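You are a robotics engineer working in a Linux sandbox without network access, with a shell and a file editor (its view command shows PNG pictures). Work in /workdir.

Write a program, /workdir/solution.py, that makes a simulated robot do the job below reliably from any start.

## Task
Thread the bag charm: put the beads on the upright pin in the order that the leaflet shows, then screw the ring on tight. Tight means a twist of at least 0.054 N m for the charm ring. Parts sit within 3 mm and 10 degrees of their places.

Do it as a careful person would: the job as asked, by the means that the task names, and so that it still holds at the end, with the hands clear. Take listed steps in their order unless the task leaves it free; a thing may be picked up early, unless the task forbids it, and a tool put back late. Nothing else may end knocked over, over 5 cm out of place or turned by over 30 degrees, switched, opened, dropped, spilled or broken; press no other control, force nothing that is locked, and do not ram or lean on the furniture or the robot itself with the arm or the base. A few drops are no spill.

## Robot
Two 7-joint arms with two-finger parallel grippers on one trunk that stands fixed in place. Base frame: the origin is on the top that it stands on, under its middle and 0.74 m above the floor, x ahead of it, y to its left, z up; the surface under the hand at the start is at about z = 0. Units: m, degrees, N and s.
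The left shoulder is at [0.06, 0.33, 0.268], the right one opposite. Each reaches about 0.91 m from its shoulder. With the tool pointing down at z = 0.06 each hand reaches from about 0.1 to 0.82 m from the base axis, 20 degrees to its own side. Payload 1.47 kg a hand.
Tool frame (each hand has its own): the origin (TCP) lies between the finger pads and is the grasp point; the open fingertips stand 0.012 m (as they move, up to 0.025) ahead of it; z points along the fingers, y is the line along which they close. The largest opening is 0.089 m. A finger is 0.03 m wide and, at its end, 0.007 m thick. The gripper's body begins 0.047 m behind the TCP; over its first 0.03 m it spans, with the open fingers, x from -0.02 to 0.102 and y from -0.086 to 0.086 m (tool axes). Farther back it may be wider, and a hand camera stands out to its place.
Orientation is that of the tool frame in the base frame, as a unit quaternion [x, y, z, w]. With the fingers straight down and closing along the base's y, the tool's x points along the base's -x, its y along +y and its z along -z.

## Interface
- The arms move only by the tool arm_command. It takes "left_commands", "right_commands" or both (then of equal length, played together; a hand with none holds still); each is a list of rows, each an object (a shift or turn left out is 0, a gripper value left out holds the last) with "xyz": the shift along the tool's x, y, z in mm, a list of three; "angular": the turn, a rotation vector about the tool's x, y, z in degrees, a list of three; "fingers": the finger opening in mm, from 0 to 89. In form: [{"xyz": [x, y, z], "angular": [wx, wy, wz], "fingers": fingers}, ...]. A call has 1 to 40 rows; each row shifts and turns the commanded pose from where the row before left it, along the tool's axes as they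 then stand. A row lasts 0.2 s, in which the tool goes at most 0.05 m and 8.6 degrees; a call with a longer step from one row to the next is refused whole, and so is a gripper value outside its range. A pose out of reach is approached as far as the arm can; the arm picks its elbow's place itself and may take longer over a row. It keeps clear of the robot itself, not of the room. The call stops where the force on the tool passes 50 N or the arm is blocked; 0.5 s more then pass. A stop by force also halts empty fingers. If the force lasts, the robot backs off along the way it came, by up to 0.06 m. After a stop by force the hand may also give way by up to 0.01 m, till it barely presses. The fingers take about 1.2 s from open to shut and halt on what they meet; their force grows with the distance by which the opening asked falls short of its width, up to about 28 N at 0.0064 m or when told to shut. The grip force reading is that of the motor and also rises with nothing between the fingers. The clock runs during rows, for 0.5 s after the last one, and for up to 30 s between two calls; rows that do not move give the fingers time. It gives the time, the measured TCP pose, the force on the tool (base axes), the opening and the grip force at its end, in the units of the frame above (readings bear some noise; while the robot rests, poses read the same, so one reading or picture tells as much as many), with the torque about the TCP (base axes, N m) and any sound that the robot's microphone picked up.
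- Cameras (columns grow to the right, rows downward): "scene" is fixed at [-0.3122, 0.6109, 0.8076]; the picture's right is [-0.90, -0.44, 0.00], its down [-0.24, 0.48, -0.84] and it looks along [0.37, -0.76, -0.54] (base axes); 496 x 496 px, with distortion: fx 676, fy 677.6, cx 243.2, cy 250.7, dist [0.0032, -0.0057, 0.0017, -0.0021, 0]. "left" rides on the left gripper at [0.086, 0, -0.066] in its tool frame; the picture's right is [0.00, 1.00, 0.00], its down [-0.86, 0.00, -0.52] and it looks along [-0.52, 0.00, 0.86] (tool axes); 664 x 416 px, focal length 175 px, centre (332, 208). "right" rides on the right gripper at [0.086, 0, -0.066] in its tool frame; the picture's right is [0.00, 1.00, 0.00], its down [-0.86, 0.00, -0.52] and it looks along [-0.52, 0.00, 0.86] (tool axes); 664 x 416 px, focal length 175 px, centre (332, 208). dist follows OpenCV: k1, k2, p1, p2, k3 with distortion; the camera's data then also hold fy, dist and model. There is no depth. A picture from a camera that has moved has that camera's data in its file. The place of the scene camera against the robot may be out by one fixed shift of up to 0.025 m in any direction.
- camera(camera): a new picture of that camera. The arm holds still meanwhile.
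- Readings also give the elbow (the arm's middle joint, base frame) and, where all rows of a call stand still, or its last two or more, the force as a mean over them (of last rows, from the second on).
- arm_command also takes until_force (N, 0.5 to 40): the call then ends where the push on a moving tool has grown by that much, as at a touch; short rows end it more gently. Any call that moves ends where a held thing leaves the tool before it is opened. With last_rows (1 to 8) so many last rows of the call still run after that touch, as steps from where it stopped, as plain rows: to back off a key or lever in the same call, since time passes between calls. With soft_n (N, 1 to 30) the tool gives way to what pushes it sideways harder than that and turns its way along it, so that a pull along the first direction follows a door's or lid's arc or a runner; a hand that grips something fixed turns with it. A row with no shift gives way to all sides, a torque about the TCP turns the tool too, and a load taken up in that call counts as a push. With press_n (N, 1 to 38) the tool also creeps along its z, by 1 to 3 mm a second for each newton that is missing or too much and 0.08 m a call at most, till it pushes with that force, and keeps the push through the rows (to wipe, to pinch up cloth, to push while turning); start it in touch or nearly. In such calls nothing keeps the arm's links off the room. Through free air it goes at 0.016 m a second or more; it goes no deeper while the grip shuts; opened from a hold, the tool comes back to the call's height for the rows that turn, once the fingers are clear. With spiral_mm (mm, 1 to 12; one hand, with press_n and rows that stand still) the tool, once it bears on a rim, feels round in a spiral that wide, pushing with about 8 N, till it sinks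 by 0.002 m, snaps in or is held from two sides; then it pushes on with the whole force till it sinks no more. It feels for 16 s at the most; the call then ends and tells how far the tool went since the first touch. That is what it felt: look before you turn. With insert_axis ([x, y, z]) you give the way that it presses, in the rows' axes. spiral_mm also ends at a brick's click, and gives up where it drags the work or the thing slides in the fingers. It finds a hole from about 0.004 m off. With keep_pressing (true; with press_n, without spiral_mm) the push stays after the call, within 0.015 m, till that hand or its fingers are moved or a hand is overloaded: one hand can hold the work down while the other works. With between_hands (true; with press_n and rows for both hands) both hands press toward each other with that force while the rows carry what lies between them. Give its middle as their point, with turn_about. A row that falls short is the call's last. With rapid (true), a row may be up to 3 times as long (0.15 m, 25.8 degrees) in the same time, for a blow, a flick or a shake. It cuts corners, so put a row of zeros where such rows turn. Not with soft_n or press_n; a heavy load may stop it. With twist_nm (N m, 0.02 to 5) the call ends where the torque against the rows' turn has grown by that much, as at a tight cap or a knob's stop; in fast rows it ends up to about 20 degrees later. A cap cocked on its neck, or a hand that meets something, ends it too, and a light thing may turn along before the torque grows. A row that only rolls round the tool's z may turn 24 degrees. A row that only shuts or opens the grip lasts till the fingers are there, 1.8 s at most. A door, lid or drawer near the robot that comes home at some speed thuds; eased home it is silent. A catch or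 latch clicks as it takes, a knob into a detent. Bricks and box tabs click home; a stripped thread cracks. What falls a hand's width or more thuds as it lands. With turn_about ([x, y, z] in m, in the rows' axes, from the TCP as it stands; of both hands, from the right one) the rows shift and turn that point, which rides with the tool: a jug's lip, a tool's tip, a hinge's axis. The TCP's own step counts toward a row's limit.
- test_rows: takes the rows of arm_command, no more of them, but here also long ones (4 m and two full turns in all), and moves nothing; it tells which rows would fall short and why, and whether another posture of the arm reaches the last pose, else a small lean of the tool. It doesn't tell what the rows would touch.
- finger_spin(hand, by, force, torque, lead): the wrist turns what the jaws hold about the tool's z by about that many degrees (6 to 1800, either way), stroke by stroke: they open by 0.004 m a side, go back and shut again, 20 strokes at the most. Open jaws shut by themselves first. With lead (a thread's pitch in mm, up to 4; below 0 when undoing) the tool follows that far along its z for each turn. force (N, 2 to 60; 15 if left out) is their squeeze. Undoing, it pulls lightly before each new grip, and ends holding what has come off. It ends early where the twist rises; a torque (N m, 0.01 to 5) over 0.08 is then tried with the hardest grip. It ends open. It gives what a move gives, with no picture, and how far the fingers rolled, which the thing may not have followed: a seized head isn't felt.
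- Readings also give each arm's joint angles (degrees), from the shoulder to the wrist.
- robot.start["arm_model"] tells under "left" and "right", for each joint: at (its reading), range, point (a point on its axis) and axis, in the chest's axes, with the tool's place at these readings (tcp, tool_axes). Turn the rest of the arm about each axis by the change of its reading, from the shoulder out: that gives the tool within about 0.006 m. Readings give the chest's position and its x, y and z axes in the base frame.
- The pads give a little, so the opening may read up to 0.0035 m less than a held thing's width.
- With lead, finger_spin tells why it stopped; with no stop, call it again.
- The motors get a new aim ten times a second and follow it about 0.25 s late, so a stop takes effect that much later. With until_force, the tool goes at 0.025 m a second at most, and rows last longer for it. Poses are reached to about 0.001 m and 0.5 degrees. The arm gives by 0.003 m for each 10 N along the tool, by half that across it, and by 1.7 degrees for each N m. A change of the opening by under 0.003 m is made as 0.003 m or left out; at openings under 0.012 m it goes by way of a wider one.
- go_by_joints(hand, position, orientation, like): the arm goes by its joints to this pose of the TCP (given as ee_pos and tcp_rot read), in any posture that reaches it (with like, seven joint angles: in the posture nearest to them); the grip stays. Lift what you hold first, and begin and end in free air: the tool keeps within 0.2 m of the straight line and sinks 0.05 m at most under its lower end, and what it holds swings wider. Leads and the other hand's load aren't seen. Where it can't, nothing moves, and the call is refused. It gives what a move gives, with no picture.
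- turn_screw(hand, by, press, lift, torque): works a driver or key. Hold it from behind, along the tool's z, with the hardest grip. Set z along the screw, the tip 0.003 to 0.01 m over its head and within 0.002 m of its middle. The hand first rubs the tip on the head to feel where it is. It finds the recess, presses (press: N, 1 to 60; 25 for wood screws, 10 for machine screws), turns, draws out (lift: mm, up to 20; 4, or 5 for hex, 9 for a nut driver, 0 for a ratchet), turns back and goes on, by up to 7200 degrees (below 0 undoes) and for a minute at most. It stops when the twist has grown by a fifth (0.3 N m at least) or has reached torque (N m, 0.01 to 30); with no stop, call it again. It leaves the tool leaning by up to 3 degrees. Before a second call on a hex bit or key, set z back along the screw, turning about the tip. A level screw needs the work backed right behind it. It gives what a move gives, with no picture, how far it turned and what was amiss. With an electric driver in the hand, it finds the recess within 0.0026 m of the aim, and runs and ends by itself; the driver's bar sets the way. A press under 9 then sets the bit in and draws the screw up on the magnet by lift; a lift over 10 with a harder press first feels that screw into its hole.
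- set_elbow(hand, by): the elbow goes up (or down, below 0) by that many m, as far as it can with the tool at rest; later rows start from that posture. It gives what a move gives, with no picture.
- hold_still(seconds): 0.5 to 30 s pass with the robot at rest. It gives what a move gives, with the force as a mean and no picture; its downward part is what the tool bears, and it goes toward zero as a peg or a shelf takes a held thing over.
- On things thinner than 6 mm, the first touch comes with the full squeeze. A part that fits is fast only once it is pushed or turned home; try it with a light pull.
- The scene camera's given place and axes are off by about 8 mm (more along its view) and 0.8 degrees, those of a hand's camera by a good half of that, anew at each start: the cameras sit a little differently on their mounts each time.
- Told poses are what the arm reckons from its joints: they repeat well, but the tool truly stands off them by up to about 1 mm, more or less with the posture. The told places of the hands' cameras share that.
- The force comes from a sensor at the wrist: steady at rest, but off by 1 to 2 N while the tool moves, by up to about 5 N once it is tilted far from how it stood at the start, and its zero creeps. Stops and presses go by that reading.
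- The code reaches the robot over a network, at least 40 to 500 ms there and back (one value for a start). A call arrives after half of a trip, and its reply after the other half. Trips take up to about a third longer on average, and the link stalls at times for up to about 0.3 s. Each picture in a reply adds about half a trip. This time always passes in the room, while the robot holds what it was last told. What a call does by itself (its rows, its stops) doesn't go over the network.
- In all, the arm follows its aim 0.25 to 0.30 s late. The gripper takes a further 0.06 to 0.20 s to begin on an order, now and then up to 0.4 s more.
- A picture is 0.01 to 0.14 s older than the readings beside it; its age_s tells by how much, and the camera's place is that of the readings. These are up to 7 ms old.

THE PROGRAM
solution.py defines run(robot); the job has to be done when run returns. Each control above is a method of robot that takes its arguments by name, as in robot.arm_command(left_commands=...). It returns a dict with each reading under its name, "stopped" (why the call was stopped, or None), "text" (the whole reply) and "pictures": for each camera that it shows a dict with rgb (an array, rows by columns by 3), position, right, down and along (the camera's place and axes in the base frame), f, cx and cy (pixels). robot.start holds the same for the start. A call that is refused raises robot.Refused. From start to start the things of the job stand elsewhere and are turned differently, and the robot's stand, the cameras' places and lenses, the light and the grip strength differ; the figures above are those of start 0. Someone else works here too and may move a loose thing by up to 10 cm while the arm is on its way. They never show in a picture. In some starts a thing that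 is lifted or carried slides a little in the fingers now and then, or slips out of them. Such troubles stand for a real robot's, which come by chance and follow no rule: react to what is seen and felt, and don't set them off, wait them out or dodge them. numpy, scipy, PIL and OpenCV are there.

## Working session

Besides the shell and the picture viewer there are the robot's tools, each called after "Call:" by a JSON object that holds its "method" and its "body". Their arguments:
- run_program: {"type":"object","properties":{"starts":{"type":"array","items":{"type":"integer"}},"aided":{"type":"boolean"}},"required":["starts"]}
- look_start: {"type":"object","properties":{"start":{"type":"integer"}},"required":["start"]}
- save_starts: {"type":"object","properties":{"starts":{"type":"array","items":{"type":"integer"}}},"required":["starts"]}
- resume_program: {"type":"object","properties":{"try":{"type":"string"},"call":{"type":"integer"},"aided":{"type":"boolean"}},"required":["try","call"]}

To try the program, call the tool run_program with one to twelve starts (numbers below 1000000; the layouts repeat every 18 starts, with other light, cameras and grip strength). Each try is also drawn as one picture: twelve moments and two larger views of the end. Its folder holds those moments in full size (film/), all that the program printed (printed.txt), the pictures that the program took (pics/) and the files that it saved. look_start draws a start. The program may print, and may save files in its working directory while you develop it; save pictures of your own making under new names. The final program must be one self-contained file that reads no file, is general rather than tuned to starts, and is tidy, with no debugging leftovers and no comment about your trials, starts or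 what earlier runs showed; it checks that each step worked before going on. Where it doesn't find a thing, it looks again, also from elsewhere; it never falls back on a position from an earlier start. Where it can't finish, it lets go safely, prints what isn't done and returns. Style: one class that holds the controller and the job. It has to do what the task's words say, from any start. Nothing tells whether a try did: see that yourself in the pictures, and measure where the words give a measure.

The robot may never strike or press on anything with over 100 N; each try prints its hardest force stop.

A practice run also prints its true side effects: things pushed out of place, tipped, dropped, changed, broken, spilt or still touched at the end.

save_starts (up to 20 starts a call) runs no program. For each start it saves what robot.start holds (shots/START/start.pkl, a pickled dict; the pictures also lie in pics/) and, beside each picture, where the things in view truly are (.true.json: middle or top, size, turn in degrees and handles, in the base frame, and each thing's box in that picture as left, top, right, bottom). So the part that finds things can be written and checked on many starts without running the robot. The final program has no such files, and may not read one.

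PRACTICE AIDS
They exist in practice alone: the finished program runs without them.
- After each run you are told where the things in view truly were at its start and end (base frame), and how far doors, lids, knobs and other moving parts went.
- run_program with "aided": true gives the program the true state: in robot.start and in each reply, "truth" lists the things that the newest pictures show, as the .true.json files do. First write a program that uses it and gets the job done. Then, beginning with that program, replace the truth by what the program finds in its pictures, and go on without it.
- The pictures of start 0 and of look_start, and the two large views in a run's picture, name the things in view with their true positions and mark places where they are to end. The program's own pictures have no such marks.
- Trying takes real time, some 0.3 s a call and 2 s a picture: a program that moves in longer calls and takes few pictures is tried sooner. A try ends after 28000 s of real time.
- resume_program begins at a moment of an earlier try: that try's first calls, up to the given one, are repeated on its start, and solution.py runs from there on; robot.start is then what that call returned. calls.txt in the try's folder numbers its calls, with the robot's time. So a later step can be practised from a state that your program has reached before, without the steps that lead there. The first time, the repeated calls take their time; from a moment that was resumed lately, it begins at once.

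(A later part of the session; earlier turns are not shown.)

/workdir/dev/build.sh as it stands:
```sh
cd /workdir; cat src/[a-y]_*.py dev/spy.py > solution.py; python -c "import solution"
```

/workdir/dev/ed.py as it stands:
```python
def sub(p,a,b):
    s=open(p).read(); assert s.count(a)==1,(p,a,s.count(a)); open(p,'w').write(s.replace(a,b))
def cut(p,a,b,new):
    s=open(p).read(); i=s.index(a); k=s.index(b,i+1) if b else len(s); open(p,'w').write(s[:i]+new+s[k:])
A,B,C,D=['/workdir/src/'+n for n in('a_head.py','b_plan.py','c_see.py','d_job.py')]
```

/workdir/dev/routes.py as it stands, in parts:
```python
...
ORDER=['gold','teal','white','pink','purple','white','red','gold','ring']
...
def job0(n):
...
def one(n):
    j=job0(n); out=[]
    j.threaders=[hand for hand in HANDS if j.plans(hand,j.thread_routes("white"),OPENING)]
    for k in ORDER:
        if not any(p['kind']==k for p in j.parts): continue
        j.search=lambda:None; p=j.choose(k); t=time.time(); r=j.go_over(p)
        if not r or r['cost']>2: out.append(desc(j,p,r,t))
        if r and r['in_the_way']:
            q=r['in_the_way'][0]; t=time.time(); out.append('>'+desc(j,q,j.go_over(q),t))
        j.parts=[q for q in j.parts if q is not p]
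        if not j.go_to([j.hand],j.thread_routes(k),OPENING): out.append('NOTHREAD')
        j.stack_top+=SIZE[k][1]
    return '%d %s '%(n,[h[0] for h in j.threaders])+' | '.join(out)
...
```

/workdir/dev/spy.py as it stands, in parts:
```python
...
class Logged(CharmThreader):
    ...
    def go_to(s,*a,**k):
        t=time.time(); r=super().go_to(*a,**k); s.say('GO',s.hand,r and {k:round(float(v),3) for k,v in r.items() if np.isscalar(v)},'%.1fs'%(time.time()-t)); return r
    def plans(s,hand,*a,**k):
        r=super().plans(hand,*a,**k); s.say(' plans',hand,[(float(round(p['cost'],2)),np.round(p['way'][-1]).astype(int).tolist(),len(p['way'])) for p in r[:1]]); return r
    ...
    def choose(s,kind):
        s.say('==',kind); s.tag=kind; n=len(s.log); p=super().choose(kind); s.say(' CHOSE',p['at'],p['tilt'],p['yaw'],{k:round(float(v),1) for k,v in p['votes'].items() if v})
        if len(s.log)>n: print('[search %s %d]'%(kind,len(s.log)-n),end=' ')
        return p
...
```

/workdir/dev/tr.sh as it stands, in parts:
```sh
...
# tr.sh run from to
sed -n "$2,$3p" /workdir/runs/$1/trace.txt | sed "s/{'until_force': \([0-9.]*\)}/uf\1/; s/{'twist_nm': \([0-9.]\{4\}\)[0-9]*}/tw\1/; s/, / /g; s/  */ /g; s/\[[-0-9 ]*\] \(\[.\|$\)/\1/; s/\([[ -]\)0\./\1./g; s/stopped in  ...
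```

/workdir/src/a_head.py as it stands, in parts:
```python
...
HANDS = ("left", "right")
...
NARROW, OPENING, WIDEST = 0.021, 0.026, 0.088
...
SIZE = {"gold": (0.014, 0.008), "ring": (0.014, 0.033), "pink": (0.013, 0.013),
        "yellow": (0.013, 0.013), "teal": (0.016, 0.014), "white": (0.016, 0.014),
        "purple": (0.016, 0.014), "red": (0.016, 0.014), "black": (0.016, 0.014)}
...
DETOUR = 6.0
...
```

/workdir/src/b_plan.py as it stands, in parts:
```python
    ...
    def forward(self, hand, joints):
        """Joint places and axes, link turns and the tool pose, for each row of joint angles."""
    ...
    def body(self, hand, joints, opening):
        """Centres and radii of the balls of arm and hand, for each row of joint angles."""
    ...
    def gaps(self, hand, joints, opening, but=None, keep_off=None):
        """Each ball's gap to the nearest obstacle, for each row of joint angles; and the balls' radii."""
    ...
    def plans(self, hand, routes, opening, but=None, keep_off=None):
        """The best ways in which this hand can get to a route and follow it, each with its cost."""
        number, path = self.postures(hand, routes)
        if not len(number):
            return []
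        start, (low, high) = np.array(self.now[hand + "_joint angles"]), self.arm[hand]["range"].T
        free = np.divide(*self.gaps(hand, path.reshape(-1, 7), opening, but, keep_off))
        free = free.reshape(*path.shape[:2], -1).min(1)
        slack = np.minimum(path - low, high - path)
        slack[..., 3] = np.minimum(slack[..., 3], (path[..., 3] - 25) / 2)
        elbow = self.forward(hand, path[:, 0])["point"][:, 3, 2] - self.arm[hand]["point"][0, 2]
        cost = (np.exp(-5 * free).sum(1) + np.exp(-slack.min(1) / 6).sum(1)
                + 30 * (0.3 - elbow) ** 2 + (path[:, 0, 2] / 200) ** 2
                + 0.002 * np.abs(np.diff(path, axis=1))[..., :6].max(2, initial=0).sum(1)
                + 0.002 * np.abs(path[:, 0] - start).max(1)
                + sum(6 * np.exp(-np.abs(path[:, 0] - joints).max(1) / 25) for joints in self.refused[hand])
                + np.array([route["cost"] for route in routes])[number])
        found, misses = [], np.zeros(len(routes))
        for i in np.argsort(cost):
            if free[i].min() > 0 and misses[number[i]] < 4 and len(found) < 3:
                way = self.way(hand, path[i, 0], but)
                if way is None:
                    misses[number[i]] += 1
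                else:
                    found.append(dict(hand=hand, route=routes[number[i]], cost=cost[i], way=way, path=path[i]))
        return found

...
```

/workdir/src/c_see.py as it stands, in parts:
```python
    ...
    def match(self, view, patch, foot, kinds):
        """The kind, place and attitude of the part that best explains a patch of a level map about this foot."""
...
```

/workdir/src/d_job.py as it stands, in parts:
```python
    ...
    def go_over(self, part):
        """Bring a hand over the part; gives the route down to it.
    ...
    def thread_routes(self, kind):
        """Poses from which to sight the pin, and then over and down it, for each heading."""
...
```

```bash
cd /workdir; grep -n "CHOSE\|^GO.*opening\|until_force': [346]}\| n1 0 " runs/034_start44/trace.txt | cut -c1-260 | sed 's/{.until_force.: /uf/; s/the force on the tool//' | head -60
```

```text
45: CHOSE [ 0.1383 -0.2421 -0.    ] 0 0 {'white': 1.9}
49:GO left {'opening': 0.021, 'cost': 2.566, 'heading': 230.0, 'lean': 45.0, 'aside': 0.0, 'ready': 1.0} 2.5s
51:  arm l n7 uf6} t881 [0.1703, -0.2039, 0.0716] F [-1.0, -1.0, 0.2] Tz -0.01 w 0.0208 [  48   24   22  124   72   32 -126] 
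58: CHOSE [ 0.1377 -0.2406  0.    ] 45.99260697914911 20.608280160010978 {'white': 11.1}
64:GO left {'opening': 0.021, 'cost': 10.056, 'heading': 210.608, 'lean': 53.0, 'aside': 0.0, 'ready': 0.0} 5.6s
66:  arm l n7 uf6} t903 [0.1887, -0.2109, 0.0637] F [-1.1, -1.4, 0.3] Tz -0.1 w 0.0208 [  47   35   15  109   58   56 -133] 
72:  arm l n3 uf6} t908 [0.168, -0.2236, 0.046] F [-1.1, -1.5, 0.3] Tz -0.11 w 0.0208 [  50   37   15  108   61   52 -135] 
73:  arm l n11 uf4} t910 [0.1567, -0.2305, 0.0381] F [-1.1, -1.4, 0.9] Tz -0.13 w 0.0208 [  51   39   16  108   61   51 -134] ["stopped in row 8 (left hand):  changed by as much as was asked; the commanded pose now lies on th
78: CHOSE [ 0.1372 -0.2415  0.    ] 52.92585931337261 25.390344857691364 {'white': 19.0}
104:GO left {'opening': 0.021, 'cost': 11.933, 'heading': 230.76, 'lean': 53.0, 'aside': 0.0, 'ready': 0.0} 4.8s
106:  arm l n7 uf6} t964 [0.1754, -0.1971, 0.064] F [-1.1, -1.1, -0.1] Tz 0.0 w 0.0208 [  47   26   19  125   84   40 -140] 
112:  arm l n3 uf6} t969 [0.1606, -0.2142, 0.0455] F [-1.0, -1.4, -0.3] Tz -0.05 w 0.0208 [  49   30   20  122   86   36 -141] 
113:  arm l n10 uf4} t972 [0.1488, -0.228, 0.0328] F [-1.3, -0.4, 0.5] Tz -0.04 w 0.0208 [  50   33   21  119   88   35 -143] ["stopped in row 10 (left hand):  changed by as much as was asked; the commanded pose now lies on t
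163: CHOSE [ 0.1385 -0.2403  0.    ] 43.0 14.676345999437084 {'white': 38.1}
171:GO left {'opening': 0.021, 'cost': 14.21, 'heading': 214.676, 'lean': 53.0, 'aside': 0.0, 'ready': 0.0} 8.7s
173:  arm l n8 uf6} t1052 [0.1864, -0.2069, 0.0635] F [-0.9, -1.3, 0.3] Tz -0.09 w 0.0208 [  46   33   16  113   63   52 -134] 
179:  arm l n3 uf6} t1057 [0.1675, -0.2209, 0.0457] F [-0.8, -1.4, 0.2] Tz -0.1 w 0.0208 [  50   36   15  112   66   50 -136] 
180:  arm l n11 uf4} t1059 [0.1573, -0.2284, 0.0366] F [-1.2, -0.3, 0.6] Tz -0.09 w 0.0208 [  51   37   16  111   66   48 -135] ["stopped in row 8 (left hand):  changed by as much as was asked; the commanded pose now lies on 
185: CHOSE [ 0.1388 -0.2409  0.    ] 43.0 27.50846634903297 {'white': 46.2}
215:GO left {'opening': 0.021, 'cost': 13.449, 'heading': 228.375, 'lean': 60.0, 'aside': 0.0, 'ready': 0.0} 5.4s
217:  arm l n7 uf6} t1117 [0.1808, -0.1931, 0.0563] F [-1.0, -1.1, 0.1] Tz -0.01 w 0.0208 [  49   29   12  123   87   51 -147] 
223:  arm l n3 uf6} t1122 [0.1634, -0.2123, 0.0409] F [-1.0, -1.3, 0.1] Tz -0.03 w 0.0208 [  51   33   13  120   89   48 -147] 
224:  arm l n10 uf4} t1124 [0.151, -0.2269, 0.0306] F [-1.4, -0.4, 0.5] Tz -0.02 w 0.0208 [  52   36   14  118   91   46 -149] ["stopped in row 10 (left hand):  changed by as much as was asked; the commanded pose now lies on 
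229: CHOSE [ 0.1378 -0.2417  0.    ] 49.18364046149187 27.14570824407135 {'white': 58.4}
245:GO left {'opening': 0.021, 'cost': 15.914, 'heading': 245.86, 'lean': 45.0, 'aside': 0.0, 'ready': 0.0} 5.8s
247:  arm l n7 uf6} t1165 [0.1556, -0.1945, 0.0718] F [-0.5, -0.9, -0.3] Tz 0.0 w 0.0208 [  39   22   38  129   96   15 -135] 
253:  arm l n3 uf6} t1170 [0.1505, -0.2153, 0.0499] F [-0.5, -1.3, -0.3] Tz -0.02 w 0.0208 [  43   29   37  124  100   12 -140] 
254:  arm l n11 uf4} t1173 [0.1422, -0.2312, 0.0327] F [-1.6, 0.0, 0.0] Tz -0.02 w 0.0208 [  46   34   36  119  103   10 -144] ["stopped in row 11 (left hand):  changed by as much as was asked; the commanded pose now lies on 
259: CHOSE [ 0.138  -0.2419 -0.    ] 48.784542988828285 34.20667661875337 {'white': 69.9}
308:GO left {'opening': 0.026, 'cost': 15.695, 'heading': 96.633, 'lean': -12.0, 'aside': 0.0, 'ready': 0.0} 11.1s
310:  arm l n8 uf6} t1268 [0.1347, -0.2226, 0.0856] F [0.1, -1.0, -0.5] Tz -0.02 w 0.026 [  39   29   45  118  -36   34 -156] 
316:  arm l n3 uf6} t1273 [0.139, -0.2268, 0.0563] F [0.0, -0.8, -0.3] Tz -0.01 w 0.026 [  42   33   41  116  -40   31 -154] 
317:  arm l n10 uf4} t1276 [0.1397, -0.2314, 0.0275] F [0.0, -1.1, 0.0] Tz -0.01 w 0.026 [  45   37   38  115  -44   29 -151] ["stopped in row 10 (left hand):  changed by as much as was asked; the commanded pose now lies on t
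318:  arm l n15 uf3} t1278 [0.1397, -0.2313, 0.0275] F [0.0, -0.6, 0.4] Tz -0.02 w 0.026 [  45   37   38  115  -44   29 -151] ["stopped in row 4 (left hand):  changed by as much as was asked; the commanded pose now lies on th
321:  arm l n1 0 t1283 [0.1391, -0.2323, 0.0283] F [0.1, -1.2, -0.2] Tz -0.02 w 0.0156 [  45   37   38  115  -44   29 -151] 
343: CHOSE [ 0.1452 -0.2073  0.006 ] 43.0 75.33201977478018 {'white': 1.7}
348:GO left {'opening': 0.026, 'cost': 7.855, 'heading': 245.332, 'lean': 45.0, 'aside': 0.0, 'ready': 0.0} 5.8s
350:  arm l n7 uf6} t1325 [0.165, -0.1621, 0.0778] F [-0.8, -1.0, -0.1] Tz 0.01 w 0.026 [  47   15   26  135   96   24 -134] 
356:  arm l n3 uf6} t1330 [0.1561, -0.1827, 0.056] F [-0.9, -0.9, -0.3] Tz 0.03 w 0.026 [  49   21   26  130  102   20 -140] 
357:  arm l n10 uf4} t1333 [0.1471, -0.2016, 0.0346] F [-0.7, -1.0, -0.2] Tz 0.01 w 0.026 [  52   27   26  126  107   18 -145] 
358:  arm l n14 uf3} t1334 [0.1476, -0.2025, 0.0342] F [-0.6, -0.9, 0.1] Tz 0.0 w 0.026 [  52   27   26  125  107   18 -145] ["stopped in row 3 (left hand):  changed by as much as was asked; the commanded pose now lies on the
360:  arm l n1 0 t1338 [0.1469, -0.2016, 0.0353] F [-0.6, -1.1, -0.3] Tz -0.01 w 0.0156 [  52   27   26  126  106   18 -144] 
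369:GO left {'opening': 0.026, 'cost': 0.416} 10.4s
370:  arm l n9 uf6} t1361 [0.1284, -0.1708, 0.0642] F [0.0, -1.0, 0.0] Tz -0.02 w 0.0156 [ 39  28  45 119 -29  44  62] 
371:  arm l n10 uf4} t1364 [0.1291, -0.1721, 0.0342] F [-0.2, -0.9, 0.0] Tz -0.02 w 0.0156 [ 42  32  42 118 -32  41  65] 
372:  arm l n14 uf3} t1366 [0.129, -0.1721, 0.0328] F [-0.1, -0.8, 0.6] Tz -0.02 w 0.0156 [ 42  32  42 118 -32  41  65] ["stopped in row 5 (left hand):  changed by as much as was asked; the commanded pose now lies on the row'
378: CHOSE [ 0.1212 -0.1651  0.006 ] 0 320 {}
384:GO left {'opening': 0.026, 'cost': 0.163, 'heading': 580.0, 'lean': 45.0, 'aside': 0.0, 'ready': 1.0} 5.3s
386:  arm l n7 uf6} t1389 [0.1591, -0.1334, 0.0781] F [-0.9, -1.3, 0.3] Tz -0.07 w 0.0264 [  39   16   25  133   65   41 -132] 
392:  arm l n3 uf6} t1394 [0.1412, -0.1475, 0.0564] F [-0.9, -1.2, 0.2] Tz -0.06 w 0.0264 [  41   21   27  132   68   37 -134] 
393:  arm l n10 uf4} t1397 [0.1246, -0.1607, 0.0344] F [-0.8, -1.2, 0.1] Tz -0.06 w 0.0264 [  43   26   29  130   71   32 -136] 
394:  arm l n14 uf3} t1398 [0.1249, -0.1609, 0.034] F [-0.6, -1.0, 0.4] Tz -0.06 w 0.0264 [  43   26   29  130   71   32 -136] ["stopped in row 3 (left hand):  changed by as much as was asked; the commanded pose now lies on t
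396:  arm l n1 0 t1402 [0.1253, -0.1608, 0.0356] F [-0.8, -1.3, 0.3] Tz -0.08 w 0.0148 [  43   26   28  130   70   33 -136] 
415:  arm l n15 uf3} t1427 [0.1796, -0.2852, 0.159] F [-0.9, -1.2, 0.1] Tz 0.0 w 0.0148 [ 43  24  34 114  55  23 -96] 
419:  arm l n8 uf3} t1442 [0.1798, -0.2847, 0.1297] F [-0.8, -1.3, -0.2] Tz -0.02 w 0.0148 [  42   28   36  114   57   20 -101] 
420:  arm l n10 uf3} t1445 [0.1797, -0.2845, 0.1205] F [-1.0, -1.3, -0.2] Tz -0.01 w 0.0148 [  42   30   36  114   58   19 -102] 
422:  arm l n3 uf4} t1448 [0.1802, -0.2846, 0.1247] F [-1.0, -1.3, -0.2] Tz -0.01 w 0.026 [  42   29   35  113   56   20 -100] 
```

```bash
cd /workdir/dev; export OMP_NUM_THREADS=1 OPENBLAS_NUM_THREADS=1; sh build.sh 2>/dev/null || (cd ..; sh dev/build.sh)
cat > /tmp/p2.py <<'E'
exec(open('/workdir/dev/routes.py').read().split("if __name__")[0])
j=job0(14); print(j.arm['left']['range'])
for q in ([24,49,51,126,-19,-3,-135],[29,52,47,122,-19,-5,-135],[6,94,76,113,-100,36,-89]):
    q=np.array([q],float); c,r=j.body('left',q,0.0); g,_=j.gaps('left',q,0.0)
    st=j.forward('left',q); print(q); print(st['point'][0].round(3)); print(g[0,:20].round(3))
    lever=st['tcp'][:,None]-st['point']; J=np.concatenate([np.cross(st['axis'],lever),0.25*st['axis']],2)[0]
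    u,s,v=np.linalg.svd(J.T); print(s.round(3),v[-1].round(2))
E
python /tmp/p2.py; sed -n 95,111p ../runs/033_start32/trace.txt | grep "^  .*r n" | cut -c1-150 | tail -2;  grep -n " r n" ../runs/033_start32/trace.txt | awk -F: '$1<120' | tail -2 | cut -c1-160
```

```text
[[-175.  175.]
 [-116.  118.]
 [-175.  175.]
 [  -3.  181.]
 [-175.  175.]
 [ -95.  178.]
 [-175.  175.]]
[[  24.   49.   51.  126.  -19.   -3. -135.]]
[[ 0.06   0.33   0.268]
 [ 0.06   0.33   0.268]
 [ 0.262  0.24   0.46 ]
 [ 0.265  0.194  0.435]
 [ 0.189 -0.047  0.191]
 [ 0.189 -0.047  0.191]
 [ 0.183 -0.164  0.154]]
[0.948 0.948 0.948 0.95  0.1   0.15  0.161 0.15  0.15  0.121 0.068 0.059 0.086 0.111 0.115 0.089 0.059 0.08  0.055 0.071]
[0.96  0.795 0.368 0.185 0.134 0.088] [-0.06  0.07 -0.05 -0.05 -0.76  0.03  0.64]
[[  29.   52.   47.  122.  -19.   -5. -135.]]
[[ 0.06   0.33   0.268]
 [ 0.06   0.33   0.268]
 [ 0.262  0.218  0.448]
 [ 0.262  0.174  0.42 ]
 [ 0.187 -0.062  0.171]
 [ 0.187 -0.062  0.171]
 [ 0.182 -0.179  0.135]]
[0.948 0.948 0.948 0.95  0.102 0.152 0.159 0.139 0.14  0.111 0.06  0.052 0.083 0.105 0.098 0.072 0.043 0.06  0.041 0.058]
[0.978 0.824 0.368 0.191 0.134 0.086] [-0.04  0.05 -0.07 -0.06 -0.75  0.03  0.65]
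[[   6.   94.   76.  113. -100.   36.  -89.]]
[[ 0.06   0.33   0.268]
 [ 0.06   0.33   0.268]
 [ 0.351  0.299  0.248]
 [ 0.344  0.249  0.235]
 [ 0.242 -0.078  0.156]
 [ 0.242 -0.078  0.156]
 [ 0.18  -0.182  0.136]]
[ 0.948  0.948  0.948  0.95   0.125  0.078  0.113  0.097  0.05   0.024 -0.014  0.018  0.05   0.106  0.095  0.069  0.04   0.062  0.037  0.054]
[0.935 0.765 0.414 0.212 0.164 0.079] [ 0.16 -0.62 -0.35 -0.03  0.34 -0.58  0.13]
  go_ r n0  t710 [-0.1794, -0.4304, 0.3584] F [0.2, -0.6, -1.3] Tz 0.02 w 0.0259 [-140  -12  -11  108   -6  119 -143] 
  go_ r n0  t712 [-0.0891, -0.7278, 0.3555] F [0.5, -0.6, -1.5] Tz 0.04 w 0.0259 [-151   27   39   71   13  122 -135] 
102:  go_ r n0  t710 [-0.1794, -0.4304, 0.3584] F [0.2, -0.6, -1.3] Tz 0.02 w 0.0259 [-140  -12  -11  108   -6  119 -143] 
103:  go_ r n0  t712 [-0.0891, -0.7278, 0.3555] F [0.5, -0.6, -1.5] Tz 0.04 w 0.0259 [-151   27   39   71   13  122 -135] 
```

```bash
cd /workdir; cat > dev/jumps.py <<'E'
import re,glob,sys,numpy as np
for f in sorted(sum([glob.glob('runs/%s*/trace.txt'%a) for a in sys.argv[1:]],[])):
    last={}; n=0; small=0
    for i,l in enumerate(open(f)):
        m=re.match(r'  (arm|go_) ([lr]) n(\d+).*? t\d+ \[(.*?)\] F.*? w [\d.-]+ \[(.*?)\](.*)',l)
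        if not m: continue
        p=np.array(eval(m[4])); q=np.array(m[5].split(),float); h=m[2]
        if h in last and m[1]=='arm':
            d=np.linalg.norm(p-last[h][0]); dq=abs(q-last[h][1])[:4].max()
            if abs(q[5])<8: small+=1
            if dq>14+d*250 and 'twist' not in l and not(abs(q-last[h][1])[4:].max()>40 and p[2]>0.15): print(f[5:-10],i+1,'d%.3f'%d,p,last[h][1].astype(int),q.astype(int),m[6][:90])
        last[h]=p,q
    if small: print(f,'small j6',small)
E
python dev/jumps.py 026 029 030 033 034 | cut -c1-230 | head -50; sed -n 120p runs/033_start32/trace.txt
```

```text
026_start10 247 d0.141 [ 0.1494 -0.1128  0.0762] [-50  34 114 156 -44   4   2] [ 12  26  51 159 -21 -31 -25]  
026_start10 251 d0.142 [ 0.1495 -0.1128  0.2186] [ 12  26  51 159 -21 -31 -25] [-49  35 112 155 -49   4   6]  
026_start10 689 d0.004 [ 0.1813 -0.2877  0.1654] [ 10 -38  40 159  -1  90 145] [ -7 -28  35 154   4  94 162]  
runs/026_start10/trace.txt small j6 2
026_start17 242 d0.030 [ 0.1865 -0.4434  0.035 ] [ -74  -26  -29  179   30   55 -147] [ -47  -87 -116  177  -70   77  -82]  
026_start17 531 d0.005 [ 0.1804 -0.2976  0.1656] [  41  -36  -45  156   -3   92 -148] [  18  -50  -46  164   -1   88 -130]  
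026_start18 491 d0.004 [ 0.1789 -0.2949  0.1645] [  46  -39  -49  156   -5   92 -144] [  20  -53  -49  165   -3   88 -127]  
runs/026_start18/trace.txt small j6 2
026_start21 523 d0.004 [ 0.1793 -0.2952  0.1651] [  41  -35  -45  156   -2   92 -148] [  17  -50  -45  165    0   88 -131]  
runs/026_start21/trace.txt small j6 1
026_start22 510 d0.004 [ 0.181  -0.2858  0.1655] [ 13 -36  37 159  -2  91 148] [ -3 -26  31 153   2  94 164]  
runs/026_start22/trace.txt small j6 7
026_start23 486 d0.004 [ 0.1809 -0.2851  0.1655] [ 27 -36  29 161  -7  90 148] [ 11 -26  23 154  -2  93 164]  
026_start24 521 d0.006 [ 0.1823 -0.2842  0.1647] [ 30 -35  27 161  -8  90 150] [ 14 -25  20 154  -3  93 165]  
runs/026_start24/trace.txt small j6 6
runs/026_start31/trace.txt small j6 15
runs/026_start8/trace.txt small j6 3
runs/026_start9/trace.txt small j6 21
029_start26 487 d0.006 [ 0.1799 -0.2971  0.1652] [  40  -36  -44  156   -2   92 -149] [  16  -50  -45  165    0   88 -131]  
runs/029_start26/trace.txt small j6 2
029_start27 423 d0.080 [ 0.2116 -0.2337  0.1383] [  62   16   -2  107 -125  -25  107] [  20   31   46  118 -114   -4   78]  
029_start27 544 d0.004 [ 0.1813 -0.2862  0.1657] [ 10 -37  39 159  -1  90 145] [ -7 -28  34 153   4  94 162]  
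runs/029_start27/trace.txt small j6 58
029_start28 514 d0.006 [ 0.1821 -0.2871  0.1656] [  9 -37  41 158  -1  91 145] [ -9 -27  36 153   4  94 162]  
runs/029_start28/trace.txt small j6 7
029_start29 543 d0.005 [ 0.1822 -0.2864  0.1656] [ 15 -34  35 158  -3  91 149] [ -1 -25  29 153   2  94 165]  
029_start30 517 d0.006 [ 0.1804 -0.2971  0.1655] [  38  -34  -41  156   -1   92 -150] [  15  -48  -43  165    1   88 -132]  
029_start32 1020 d0.041 [ 0.1353 -0.399   0.1767] [ -37  -38  -23  153    2  105 -157] [   0  -58  -59  157  -15  101 -130]  ["right hand out of reach, approached as far as the arm can: row 5 (row 5: the arm would 
runs/029_start32/trace.txt small j6 1
029_start33 531 d0.004 [ 0.1799 -0.296   0.1651] [  44  -38  -48  156   -5   92 -145] [  20  -52  -48  165   -2   88 -128]  
029_start34 626 d0.005 [ 0.1796 -0.2962  0.1657] [  39  -34  -43  156   -2   92 -149] [  16  -50  -44  165    0   88 -132]  
029_start35 202 d0.029 [ 0.167  -0.4524  0.0566] [ -98  -27   -8  176   33   66 -152] [ -76  -26  -27  179   32   55 -148]  
029_start35 203 d0.031 [ 0.1864 -0.4435  0.0346] [ -76  -26  -27  179   32   55 -148] [ -47  -86 -115  177  -70   76  -82]  ["stopped in row 11 (right hand): the force on the tool changed by as much as was asked; 
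029_start35 479 d0.004 [ 0.1802 -0.2958  0.1655] [  43  -37  -46  156   -4   92 -146] [  19  -51  -47  165   -1   88 -129]  
029_start37 519 d0.004 [0.5094 0.3342 0.1659] [ -24   18    5  110   35   82 -138] [ -19   32   10   88   17  100 -152]  
029_start49 724 d0.005 [0.5107 0.3382 0.165 ] [ -27   14    7  117   40   76 -134] [ -23   30   11   93   20   96 -147]  
runs/029_start49/trace.txt small j6 3
030_start25 298 d0.140 [ 0.1176 -0.47    0.0565] [-98 -31  63 149  -7  97 141] [-144  -27  115  152    0   72  151]  
030_start25 493 d0.028 [ 0.1891 -0.4528  0.0566] [ -95  -28   -4  177   39   65 -150] [ -58  -30  -42  181   27   48 -139]  
030_start25 666 d0.139 [ 0.1747 -0.1411  0.0777] [ 53 -12  14 149 -64  -5  63] [-42 -40 111 152 -33 -44  56]  
030_start25 678 d0.126 [ 0.1786 -0.1538  0.2184] [-42 -36 110 150 -36 -39  55] [ 48 -10  20 148 -54  -5  54]  
030_start25 685 d0.079 [ 0.2098 -0.2325  0.1387] [  62   16   -1  108 -125  -24  106] [  18   31   47  118 -112   -3   77]  
runs/030_start25/trace.txt small j6 23
030_start36 480 d0.004 [ 0.1785 -0.2945  0.1656] [  47  -41  -50  156   -6   92 -143] [  21  -55  -49  165   -4   89 -126]  
runs/030_start36/trace.txt small j6 2
030_start38 495 d0.003 [ 0.1803 -0.2952  0.1655] [  43  -37  -47  156   -4   92 -146] [  20  -51  -47  165   -1   88 -129]  
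030_start39 738 d0.141 [ 0.1634 -0.169   0.0708] [-38  15 106 147 -39  -6  14] [ 35  28  39 150  -2 -34 -24]  
030_start39 1121 d0.005 [ 0.1799 -0.2947  0.1655] [  40  -34  -43  156   -2   92 -149] [  17  -49  -44  165    0   88 -131]  
runs/030_start39/trace.txt small j6 6
030_start40 506 d0.004 [ 0.1809 -0.2877  0.1658] [ 10 -37  40 159  -1  91 146] [ -7 -28  35 153   4  94 162]  
  arm l n15 {'until_force': 3} t741 [0.1272, -0.2689, 0.0252] F [-0.2, 0.7, -0.1] Tz 0.07 w 0.0 [   6   94   76  113 -100   36  -89] ['the left forearm leant on something, up to 33 N', 'stopped in row 3 (left hand): the arm was blocked; the commanded pose is now the measured one']
```

```bash
cd /workdir; export OMP_NUM_THREADS=1 OPENBLAS_NUM_THREADS=1
cat > dev/routes2.py <<'E'
exec(open('/workdir/dev/routes.py').read().split("if __name__")[0])
def two(n):
    j=job0(n); out=[]; mw=j.make_way; last={}
    def make_way(plan): last['p']=plan; return mw(plan)
    j.make_way=make_way
    j.threaders=[hand for hand in HANDS if j.plans(hand,j.thread_routes("white"),OPENING)]
    def rep(tag):
        P=last['p']['path']; lo,hi=j.arm[j.hand]['range'].T; sl=np.minimum(P-lo,hi-P).min(0); w=0 if np.ptp(np.sign(P[:,5])) else abs(P[:,5]).min()
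        if sl.min()<8 or w<12: out.append('%s %s c%.1f/%.1f sl%d(j%d) w%d'%(tag,j.hand[0],last['p']['route']['cost'],last['p']['cost'],sl.min(),sl.argmin()+1,w))
    for k in ORDER:
        if not any(p['kind']==k for p in j.parts): continue
        j.search=lambda:None; p=j.choose(k); r=j.go_over(p)
        if not r: out.append('NONE')
        else: rep(k[:3])
        if r and r['cost']>DETOUR: out.append('detour')
        j.parts=[q for q in j.parts if q is not p]
        if not j.go_to([j.hand],j.thread_routes(k),OPENING): out.append('NOTHREAD')
        else: rep('T'+k[:3])
        j.stack_top+=SIZE[k][1]
    return '%d '%n+' | '.join(out)
for s in Pool(2).imap(two,[int(a) for a in sys.argv[1:]] or range(18)): print(s,flush=True)
E
sh dev/build.sh; cd dev; python routes2.py; cd ..
python - <<'E'
exec(open('dev/ed.py').read())
sub(B,'''        cost = (np.exp(-5 * free).sum(1) + np.exp(-slack.min(1) / 6).sum(1)
''','''        slack[..., 5] = np.minimum(slack[..., 5], np.maximum(path[..., 5] * np.sign(path[:, :1, 5]), 0))
        cost = (np.exp(-5 * free).sum(1) + 3 * np.exp(-slack.min(1) / 5).sum(1)
''')
s=open(B).read()
a='''        elbow = self.forward(hand, path[:, 0])["point"][:, 3, 2] - self.arm[hand]["point"][0, 2]
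'''
b='''        slack[..., 5] = np.minimum(slack[..., 5], np.maximum(path[..., 5] * np.sign(path[:, :1, 5]), 0))
'''
sub(B,a+b,b+a)
sub(B,'''        """The best ways in which this hand can get to a route and follow it, each with its cost."""
''','''        """The best ways in which this hand can get to a route and follow it, each with its cost.

        Near a joint's limit, or with elbow or wrist stretched out, the arm would swing its elbow as it likes.
        """
''')
E
sh dev/build.sh; cd dev; echo NEW; python routes2.py
```

```text
0 gol l c0.3/0.7 sl19(j4) w7
1 
2 gol r c0.5/1.2 sl5(j7) w68
3 
4 Tgol l c0.0/0.3 sl53(j4) w4
5 gol l c0.9/1.5 sl16(j4) w6
6 Ttea r c0.0/0.9 sl6(j7) w82 | gol r c0.3/1.5 sl6(j4) w52
7 pin r c2.4/3.9 sl2(j4) w52 | red l c2.7/3.7 sl25(j4) w8 | Tred l c0.0/0.4 sl53(j4) w10
8 gol l c0.9/1.5 sl19(j4) w7
9 gol l c0.1/0.6 sl20(j4) w7 | Tgol l c0.0/0.4 sl53(j4) w4 | Twhi l c0.0/0.3 sl53(j4) w6 | pur l c1.4/1.9 sl22(j7) w8 | Tpur l c0.0/0.3 sl53(j4) w8 | red l c0.2/0.9 sl25(j5) w0 | Tred l c0.0/0.4 sl49(j5) w0
10 gol r c0.1/1.0 sl4(j7) w71 | Trin r c0.0/0.9 sl6(j7) w91
11 detour | Twhi r c0.0/0.8 sl5(j7) w92 | Trin r c0.0/0.9 sl6(j7) w92
12 gol r c0.0/1.0 sl4(j7) w74
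13 
14 detour | whi r c6.7/8.6 sl2(j7) w62 | detour
15 detour
16 detour | Tpin r c0.0/0.8 sl4(j7) w81
17 
NEW
0 Tpin r c0.0/2.2 sl2(j7) w81
1 
2 
3 
4 
5 
6 
7 
8 
9 gol l c0.1/1.3 sl20(j4) w7 | red l c0.3/1.6 sl29(j4) w8
10 
11 detour
12 
13 
14 detour | detour
15 pin r c2.1/3.9 sl6(j7) w73 | detour | detour
16 detour | Tpin r c0.0/1.2 sl5(j7) w81
17 
```

```bash
cd /workdir; sh dev/build.sh; awk 'length>120' src/*.py; rm -rf /tmp/src_035; cp -r src /tmp/src_035
```

```text
(no output)
```

Call:
{"method": "run_program", "body": {"starts": [50,51,52,53,54,55,56,57,58,59,60,61], "aided": true}}

```text
start 50: the program ran to its end; ended at 1359 s after 525 calls; force stops 0; side effects: none; picture: runs/035_start50/film.png
truly, at the start (base frame, m): gold flat bead middle [0.2, -0.156, 0.01], turned -78.0 degrees; teal round bead middle [0.115, -0.395, 0.013], turned -99.0 degrees; white round bead middle [0.13, -0.154, 0.013], turned -123.0 degrees; pink square bead middle [0.205, -0.45, 0.013], turned -82.0 degrees; purple round bead middle [0.097, -0.188, 0.013], turned -91.0 degrees; white round bead middle [0.157, -0.39, 0.013], turned -86.0 degrees; red round bead middle [0.201, -0.197, 0.013], turned -78.0 degrees; gold flat bead middle [0.126, -0.446, 0.01], turned -108.0 degrees; charm ring middle [0.19, -0.384, 0.022], turned -100.0 degrees; bag charm leaflet middle [0.392, -0.224, 0.133], turned -81.0 degrees; pink gift box right front ear middle [0.047, -0.776, 0.002], turned to -0.0 degrees (shut 90.0, open 0.0); pink gift box wall top middle [0.156, -0.743, 0.002], turned to -0.0 degrees (shut 90.0, open 0.0); pink gift box inner wall middle [0.156, -0.713, 0.002], turned to -0.0 degrees (shut 90.0, open 0.0); powder compact middle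 [0.086, -0.62, 0.009], turned -90.0 degrees; pink gift box front wall middle [0.156, -0.774, 0.002], turned to -0.0 degrees (shut 90.0, open 0.0); pink gift box right side middle [0.047, -0.868, 0.002], turned to -0.0 degrees (shut 90.0, open 0.0)
truly, at the end (base frame, m): gold flat bead middle [0.176, -0.29, 0.037], turned -86.0 degrees; teal round bead middle [0.176, -0.291, 0.048], turned -71.0 degrees; white round bead middle [0.176, -0.29, 0.062], turned -134.0 degrees; pink square bead middle [0.176, -0.29, 0.075], turned 0.0 degrees; purple round bead middle [0.176, -0.29, 0.089], turned -26.0 degrees; white round bead middle [0.176, -0.29, 0.103], turned -41.0 degrees; red round bead middle [0.176, -0.29, 0.117], turned -80.0 degrees; gold flat bead middle [0.176, -0.29, 0.128], turned -26.0 degrees; charm ring middle [0.176, -0.29, 0.15], turned -30.0 degrees; charm pin middle [0.176, -0.29, 0.073], turned -91.0 degrees; black round bead middle [0.156, -0.19, 0.013], turned -90.0 degrees; bag charm leaflet middle [0.392, -0.224, 0.133], turned -81.0 degrees; yellow square bead middle [0.156, -0.44, 0.013], turned -90.0 degrees; mascara carton middle [0.206, -0.62, 0.009], turned -87.0 degrees; powder compact middle [0.086, -0.62, 0.009], turned -90.0 degrees
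truly, parts that move: pink gift box right front ear turns from 90 (shut) to 0 (open) degrees: -0 at the start, -0 to -0 on the way, -0 at the end; pink gift box wall top turns from 90 (shut) to 0 (open) degrees: -0 at the start, -0 to -0 on the way, -0 at the end; pink gift box inner wall turns from 90 (shut) to 0 (open) degrees: -0 at the start, -0 to -0 on the way, -0 at the end; pink gift box front wall turns from 90 (shut) to 0 (open) degrees: -0 at the start, -0 to -0 on the way, -0 at the end; pink gift box right side turns from 90 (shut) to 0 (open) degrees: -0 at the start, -0 to -0 on the way, -0 at the end; pink gift box left front ear turns from 90 (shut) to 0 (open) degrees: -0 at the start, -0 to -0 on the way, -0 at the end
3 looks True 11 parts
gold l 1 ; [move white l45 t0/0] [no teal m1 t0/0] teal r 1 ; white r 1 ; [no pink m0 t0/?] pink r 1 ; purple l 1 ; white r 1 ; red l 1 ; gold r 1 ; [no ring m0 t0/0] ring r 1 ; s28:0.06 s29:0.10 Done: the beads are on the pin, and the ring bore a twist of 0.10 N m.
DONE 1358.3 wall 2944 cpu 51

start 51: the program ran to its end; ended at 1319 s after 568 calls; force stops 0; side effects: none; picture: runs/035_start51/film.png
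truly, at the start (base frame, m): gold flat bead middle [0.188, -0.147, 0.01], turned -93.0 degrees; teal round bead middle [0.117, -0.399, 0.013], turned -88.0 degrees; pink square bead middle [0.216, -0.438, 0.013], turned -100.0 degrees; white round bead middle [0.152, -0.379, 0.013], turned -86.0 degrees; red round bead middle [0.202, -0.182, 0.013], turned -88.0 degrees; gold flat bead middle [0.12, -0.431, 0.01], turned -87.0 degrees; charm ring middle [0.19, -0.383, 0.022], turned -92.0 degrees; bag charm leaflet middle [0.407, -0.199, 0.133], turned -76.0 degrees; pink gift box right front ear middle [0.047, -0.776, 0.002], turned to -0.0 degrees (shut 90.0, open 0.0); powder compact middle [0.086, -0.62, 0.009], turned -90.0 degrees; pink gift box wall top middle [0.156, -0.743, 0.002], turned to -0.0 degrees (shut 90.0, open 0.0); pink gift box inner wall middle [0.156, -0.713, 0.002], turned to -0.0 degrees (shut 90.0, open 0.0); pink gift box front wall middle [0.156, -0.774, 0.002], turned to -0.0 degrees (shut 90.0, open 0.0); pink gift box right side middle [0.047, -0.868, 0.002], turned to -0.0 degrees (shut 90.0, open 0.0); mascara carton middle [0.206, -0.62, 0.009], turned -87.0 degrees; pink gift box middle [0.156, -0.868, 0.002], turned 180.0 degrees
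truly, at the end (base frame, m): teal round bead middle [0.176, -0.29, 0.048], turned -67.0 degrees; white round bead middle [0.176, -0.29, 0.062], turned -103.0 degrees; pink square bead middle [0.176, -0.29, 0.075], turned 3.0 degrees; purple round bead middle [0.176, -0.29, 0.089], turned -88.0 degrees; white round bead middle [0.176, -0.29, 0.103], turned -79.0 degrees; red round bead middle [0.177, -0.29, 0.117], turned -73.0 degrees; gold flat bead middle [0.177, -0.29, 0.128], turned -20.0 degrees; charm ring middle [0.176, -0.29, 0.15], turned -8.0 degrees; charm pin middle [0.176, -0.29, 0.073], turned -91.0 degrees; black round bead middle [0.156, -0.19, 0.013], turned -90.0 degrees; yellow square bead middle [0.156, -0.44, 0.013], turned -90.0 degrees; bag charm leaflet middle [0.407, -0.199, 0.133], turned -76.0 degrees; mascara carton middle [0.206, -0.62, 0.009], turned -87.0 degrees; powder compact middle [0.086, -0.62, 0.009], turned -90.0 degrees
truly, parts that move: pink gift box right front ear turns from 90 (shut) to 0 (open) degrees: -0 at the start, -0 to -0 on the way, -0 at the end; pink gift box wall top turns from 90 (shut) to 0 (open) degrees: -0 at the start, -0 to -0 on the way, -0 at the end; pink gift box inner wall turns from 90 (shut) to 0 (open) degrees: -0 at the start, -0 to -0 on the way, -0 at the end; pink gift box front wall turns from 90 (shut) to 0 (open) degrees: -0 at the start, -0 to -0 on the way, -0 at the end; pink gift box right side turns from 90 (shut) to 0 (open) degrees: -0 at the start, -0 to -0 on the way, -0 at the end; pink gift box left front ear turns from 90 (shut) to 0 (open) degrees: -0 at the start, -0 to -0 on the way, -0 at the end
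3 looks True 12 parts
gold l 1 ; teal r 1 ; white r 1 ; [no pink m0 t0/?] [no pink m0 t0/0] [slid 2.3] pink r 1 ; purple l 1 ; [move ring l45 t0/0] [no white m0 t0/0] white r 1 ; red r 1 ; [push [ 0.1705 -0.2952] [ 0.1705 -0.2952] ] [no gold m0 t90/0 x5] [no gold m0 t90/0 x5] [no gold m0 t90/0 x5] gold r 1 ; ring r 1 ; s16:0.08 s17:0.08 s18:0.12 Done: the beads are on the pin, and the ring bore a twist of 0.12 N m.
DONE 1318.8 wall 2061 cpu 126

start 52: the program ran to its end; ended at 1142 s after 489 calls; force stops 0; side effects: none; picture: runs/035_start52/film.png
truly, at the start (base frame, m): gold flat bead middle [0.191, -0.136, 0.01], turned -104.0 degrees; teal round bead middle [0.109, -0.398, 0.013], turned -85.0 degrees; white round bead middle [0.127, -0.138, 0.013], turned -85.0 degrees; pink square bead middle [0.21, -0.427, 0.013], turned -85.0 degrees; purple round bead middle [0.097, -0.175, 0.013], turned -84.0 degrees; white round bead middle [0.141, -0.401, 0.013], turned -82.0 degrees; red round bead middle [0.216, -0.196, 0.013], turned -86.0 degrees; gold flat bead middle [0.108, -0.454, 0.01], turned -93.0 degrees; charm ring middle [0.191, -0.382, 0.022], turned -76.0 degrees; pink gift box right front ear middle [0.047, -0.776, 0.002], turned to -0.0 degrees (shut 90.0, open 0.0); powder compact middle [0.086, -0.62, 0.009], turned -90.0 degrees; pink gift box wall top middle [0.156, -0.743, 0.002], turned to -0.0 degrees (shut 90.0, open 0.0); pink gift box inner wall middle [0.156, -0.713, 0.002], turned to -0.0 degrees (shut 90.0, open 0.0); pink gift box front wall middle [0.156, -0.774, 0.002], turned to -0.0 degrees (shut 90.0, open 0.0); pink gift box right side middle [0.047, -0.868, 0.002], turned to -0.0 degrees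 (shut 90.0, open 0.0); mascara carton middle [0.206, -0.62, 0.009], turned -87.0 degrees
truly, at the end (base frame, m): gold flat bead middle [0.176, -0.29, 0.037], turned -109.0 degrees; teal round bead middle [0.176, -0.29, 0.048], turned -59.0 degrees; white round bead middle [0.176, -0.289, 0.062], turned -54.0 degrees; pink square bead middle [0.176, -0.29, 0.075], turned -1.0 degrees; purple round bead middle [0.176, -0.29, 0.089], turned -25.0 degrees; white round bead middle [0.175, -0.29, 0.103], turned -4.0 degrees; red round bead middle [0.176, -0.29, 0.117], turned -84.0 degrees; gold flat bead middle [0.176, -0.289, 0.128], turned -36.0 degrees; charm ring middle [0.176, -0.29, 0.15], turned -16.0 degrees; charm pin middle [0.176, -0.29, 0.073], turned -91.0 degrees; black round bead middle [0.156, -0.19, 0.013], turned -90.0 degrees; bag charm leaflet middle [0.454, -0.239, 0.133], turned -84.0 degrees; yellow square bead middle [0.156, -0.44, 0.013], turned -90.0 degrees; mascara carton middle [0.206, -0.62, 0.009], turned -87.0 degrees; powder compact middle [0.086, -0.62, 0.009], turned -90.0 degrees
truly, parts that move: pink gift box right front ear turns from 90 (shut) to 0 (open) degrees: -0 at the start, -0 to -0 on the way, -0 at the end; pink gift box wall top turns from 90 (shut) to 0 (open) degrees: -0 at the start, -0 to -0 on the way, -0 at the end; pink gift box inner wall turns from 90 (shut) to 0 (open) degrees: -0 at the start, -0 to -0 on the way, -0 at the end; pink gift box front wall turns from 90 (shut) to 0 (open) degrees: -0 at the start, -0 to -0 on the way, -0 at the end; pink gift box right side turns from 90 (shut) to 0 (open) degrees: -0 at the start, -0 to -0 on the way, -0 at the end; pink gift box left front ear turns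 from 90 (shut) to 0 (open) degrees: -0 at the start, -0 to -0 on the way, -0 at the end
3 looks True 11 parts
[no gold m0 t0/?] [SLIP gold thread/swing w0.0] [push [ 0.1775 -0.2789] [ 0.236  -0.2892] ] [no gold m59 t90/? x1] gold r 1 ; [move white l45 t0/0] [no teal m1 t0/0] teal r 1 ; white l 1 ; pink r 1 ; purple l 1 ; white l 1 ; red r 1 ; gold r 1 ; ring r 1 ; s16:0.06 s17:0.10 Done: the beads are on the pin, and the ring bore a twist of 0.10 N m.
DONE 1142.0 wall 2161 cpu 92

start 53: the program ran to its end; ended at 999 s after 466 calls; force stops 0; side effects: none; picture: runs/035_start53/film.png
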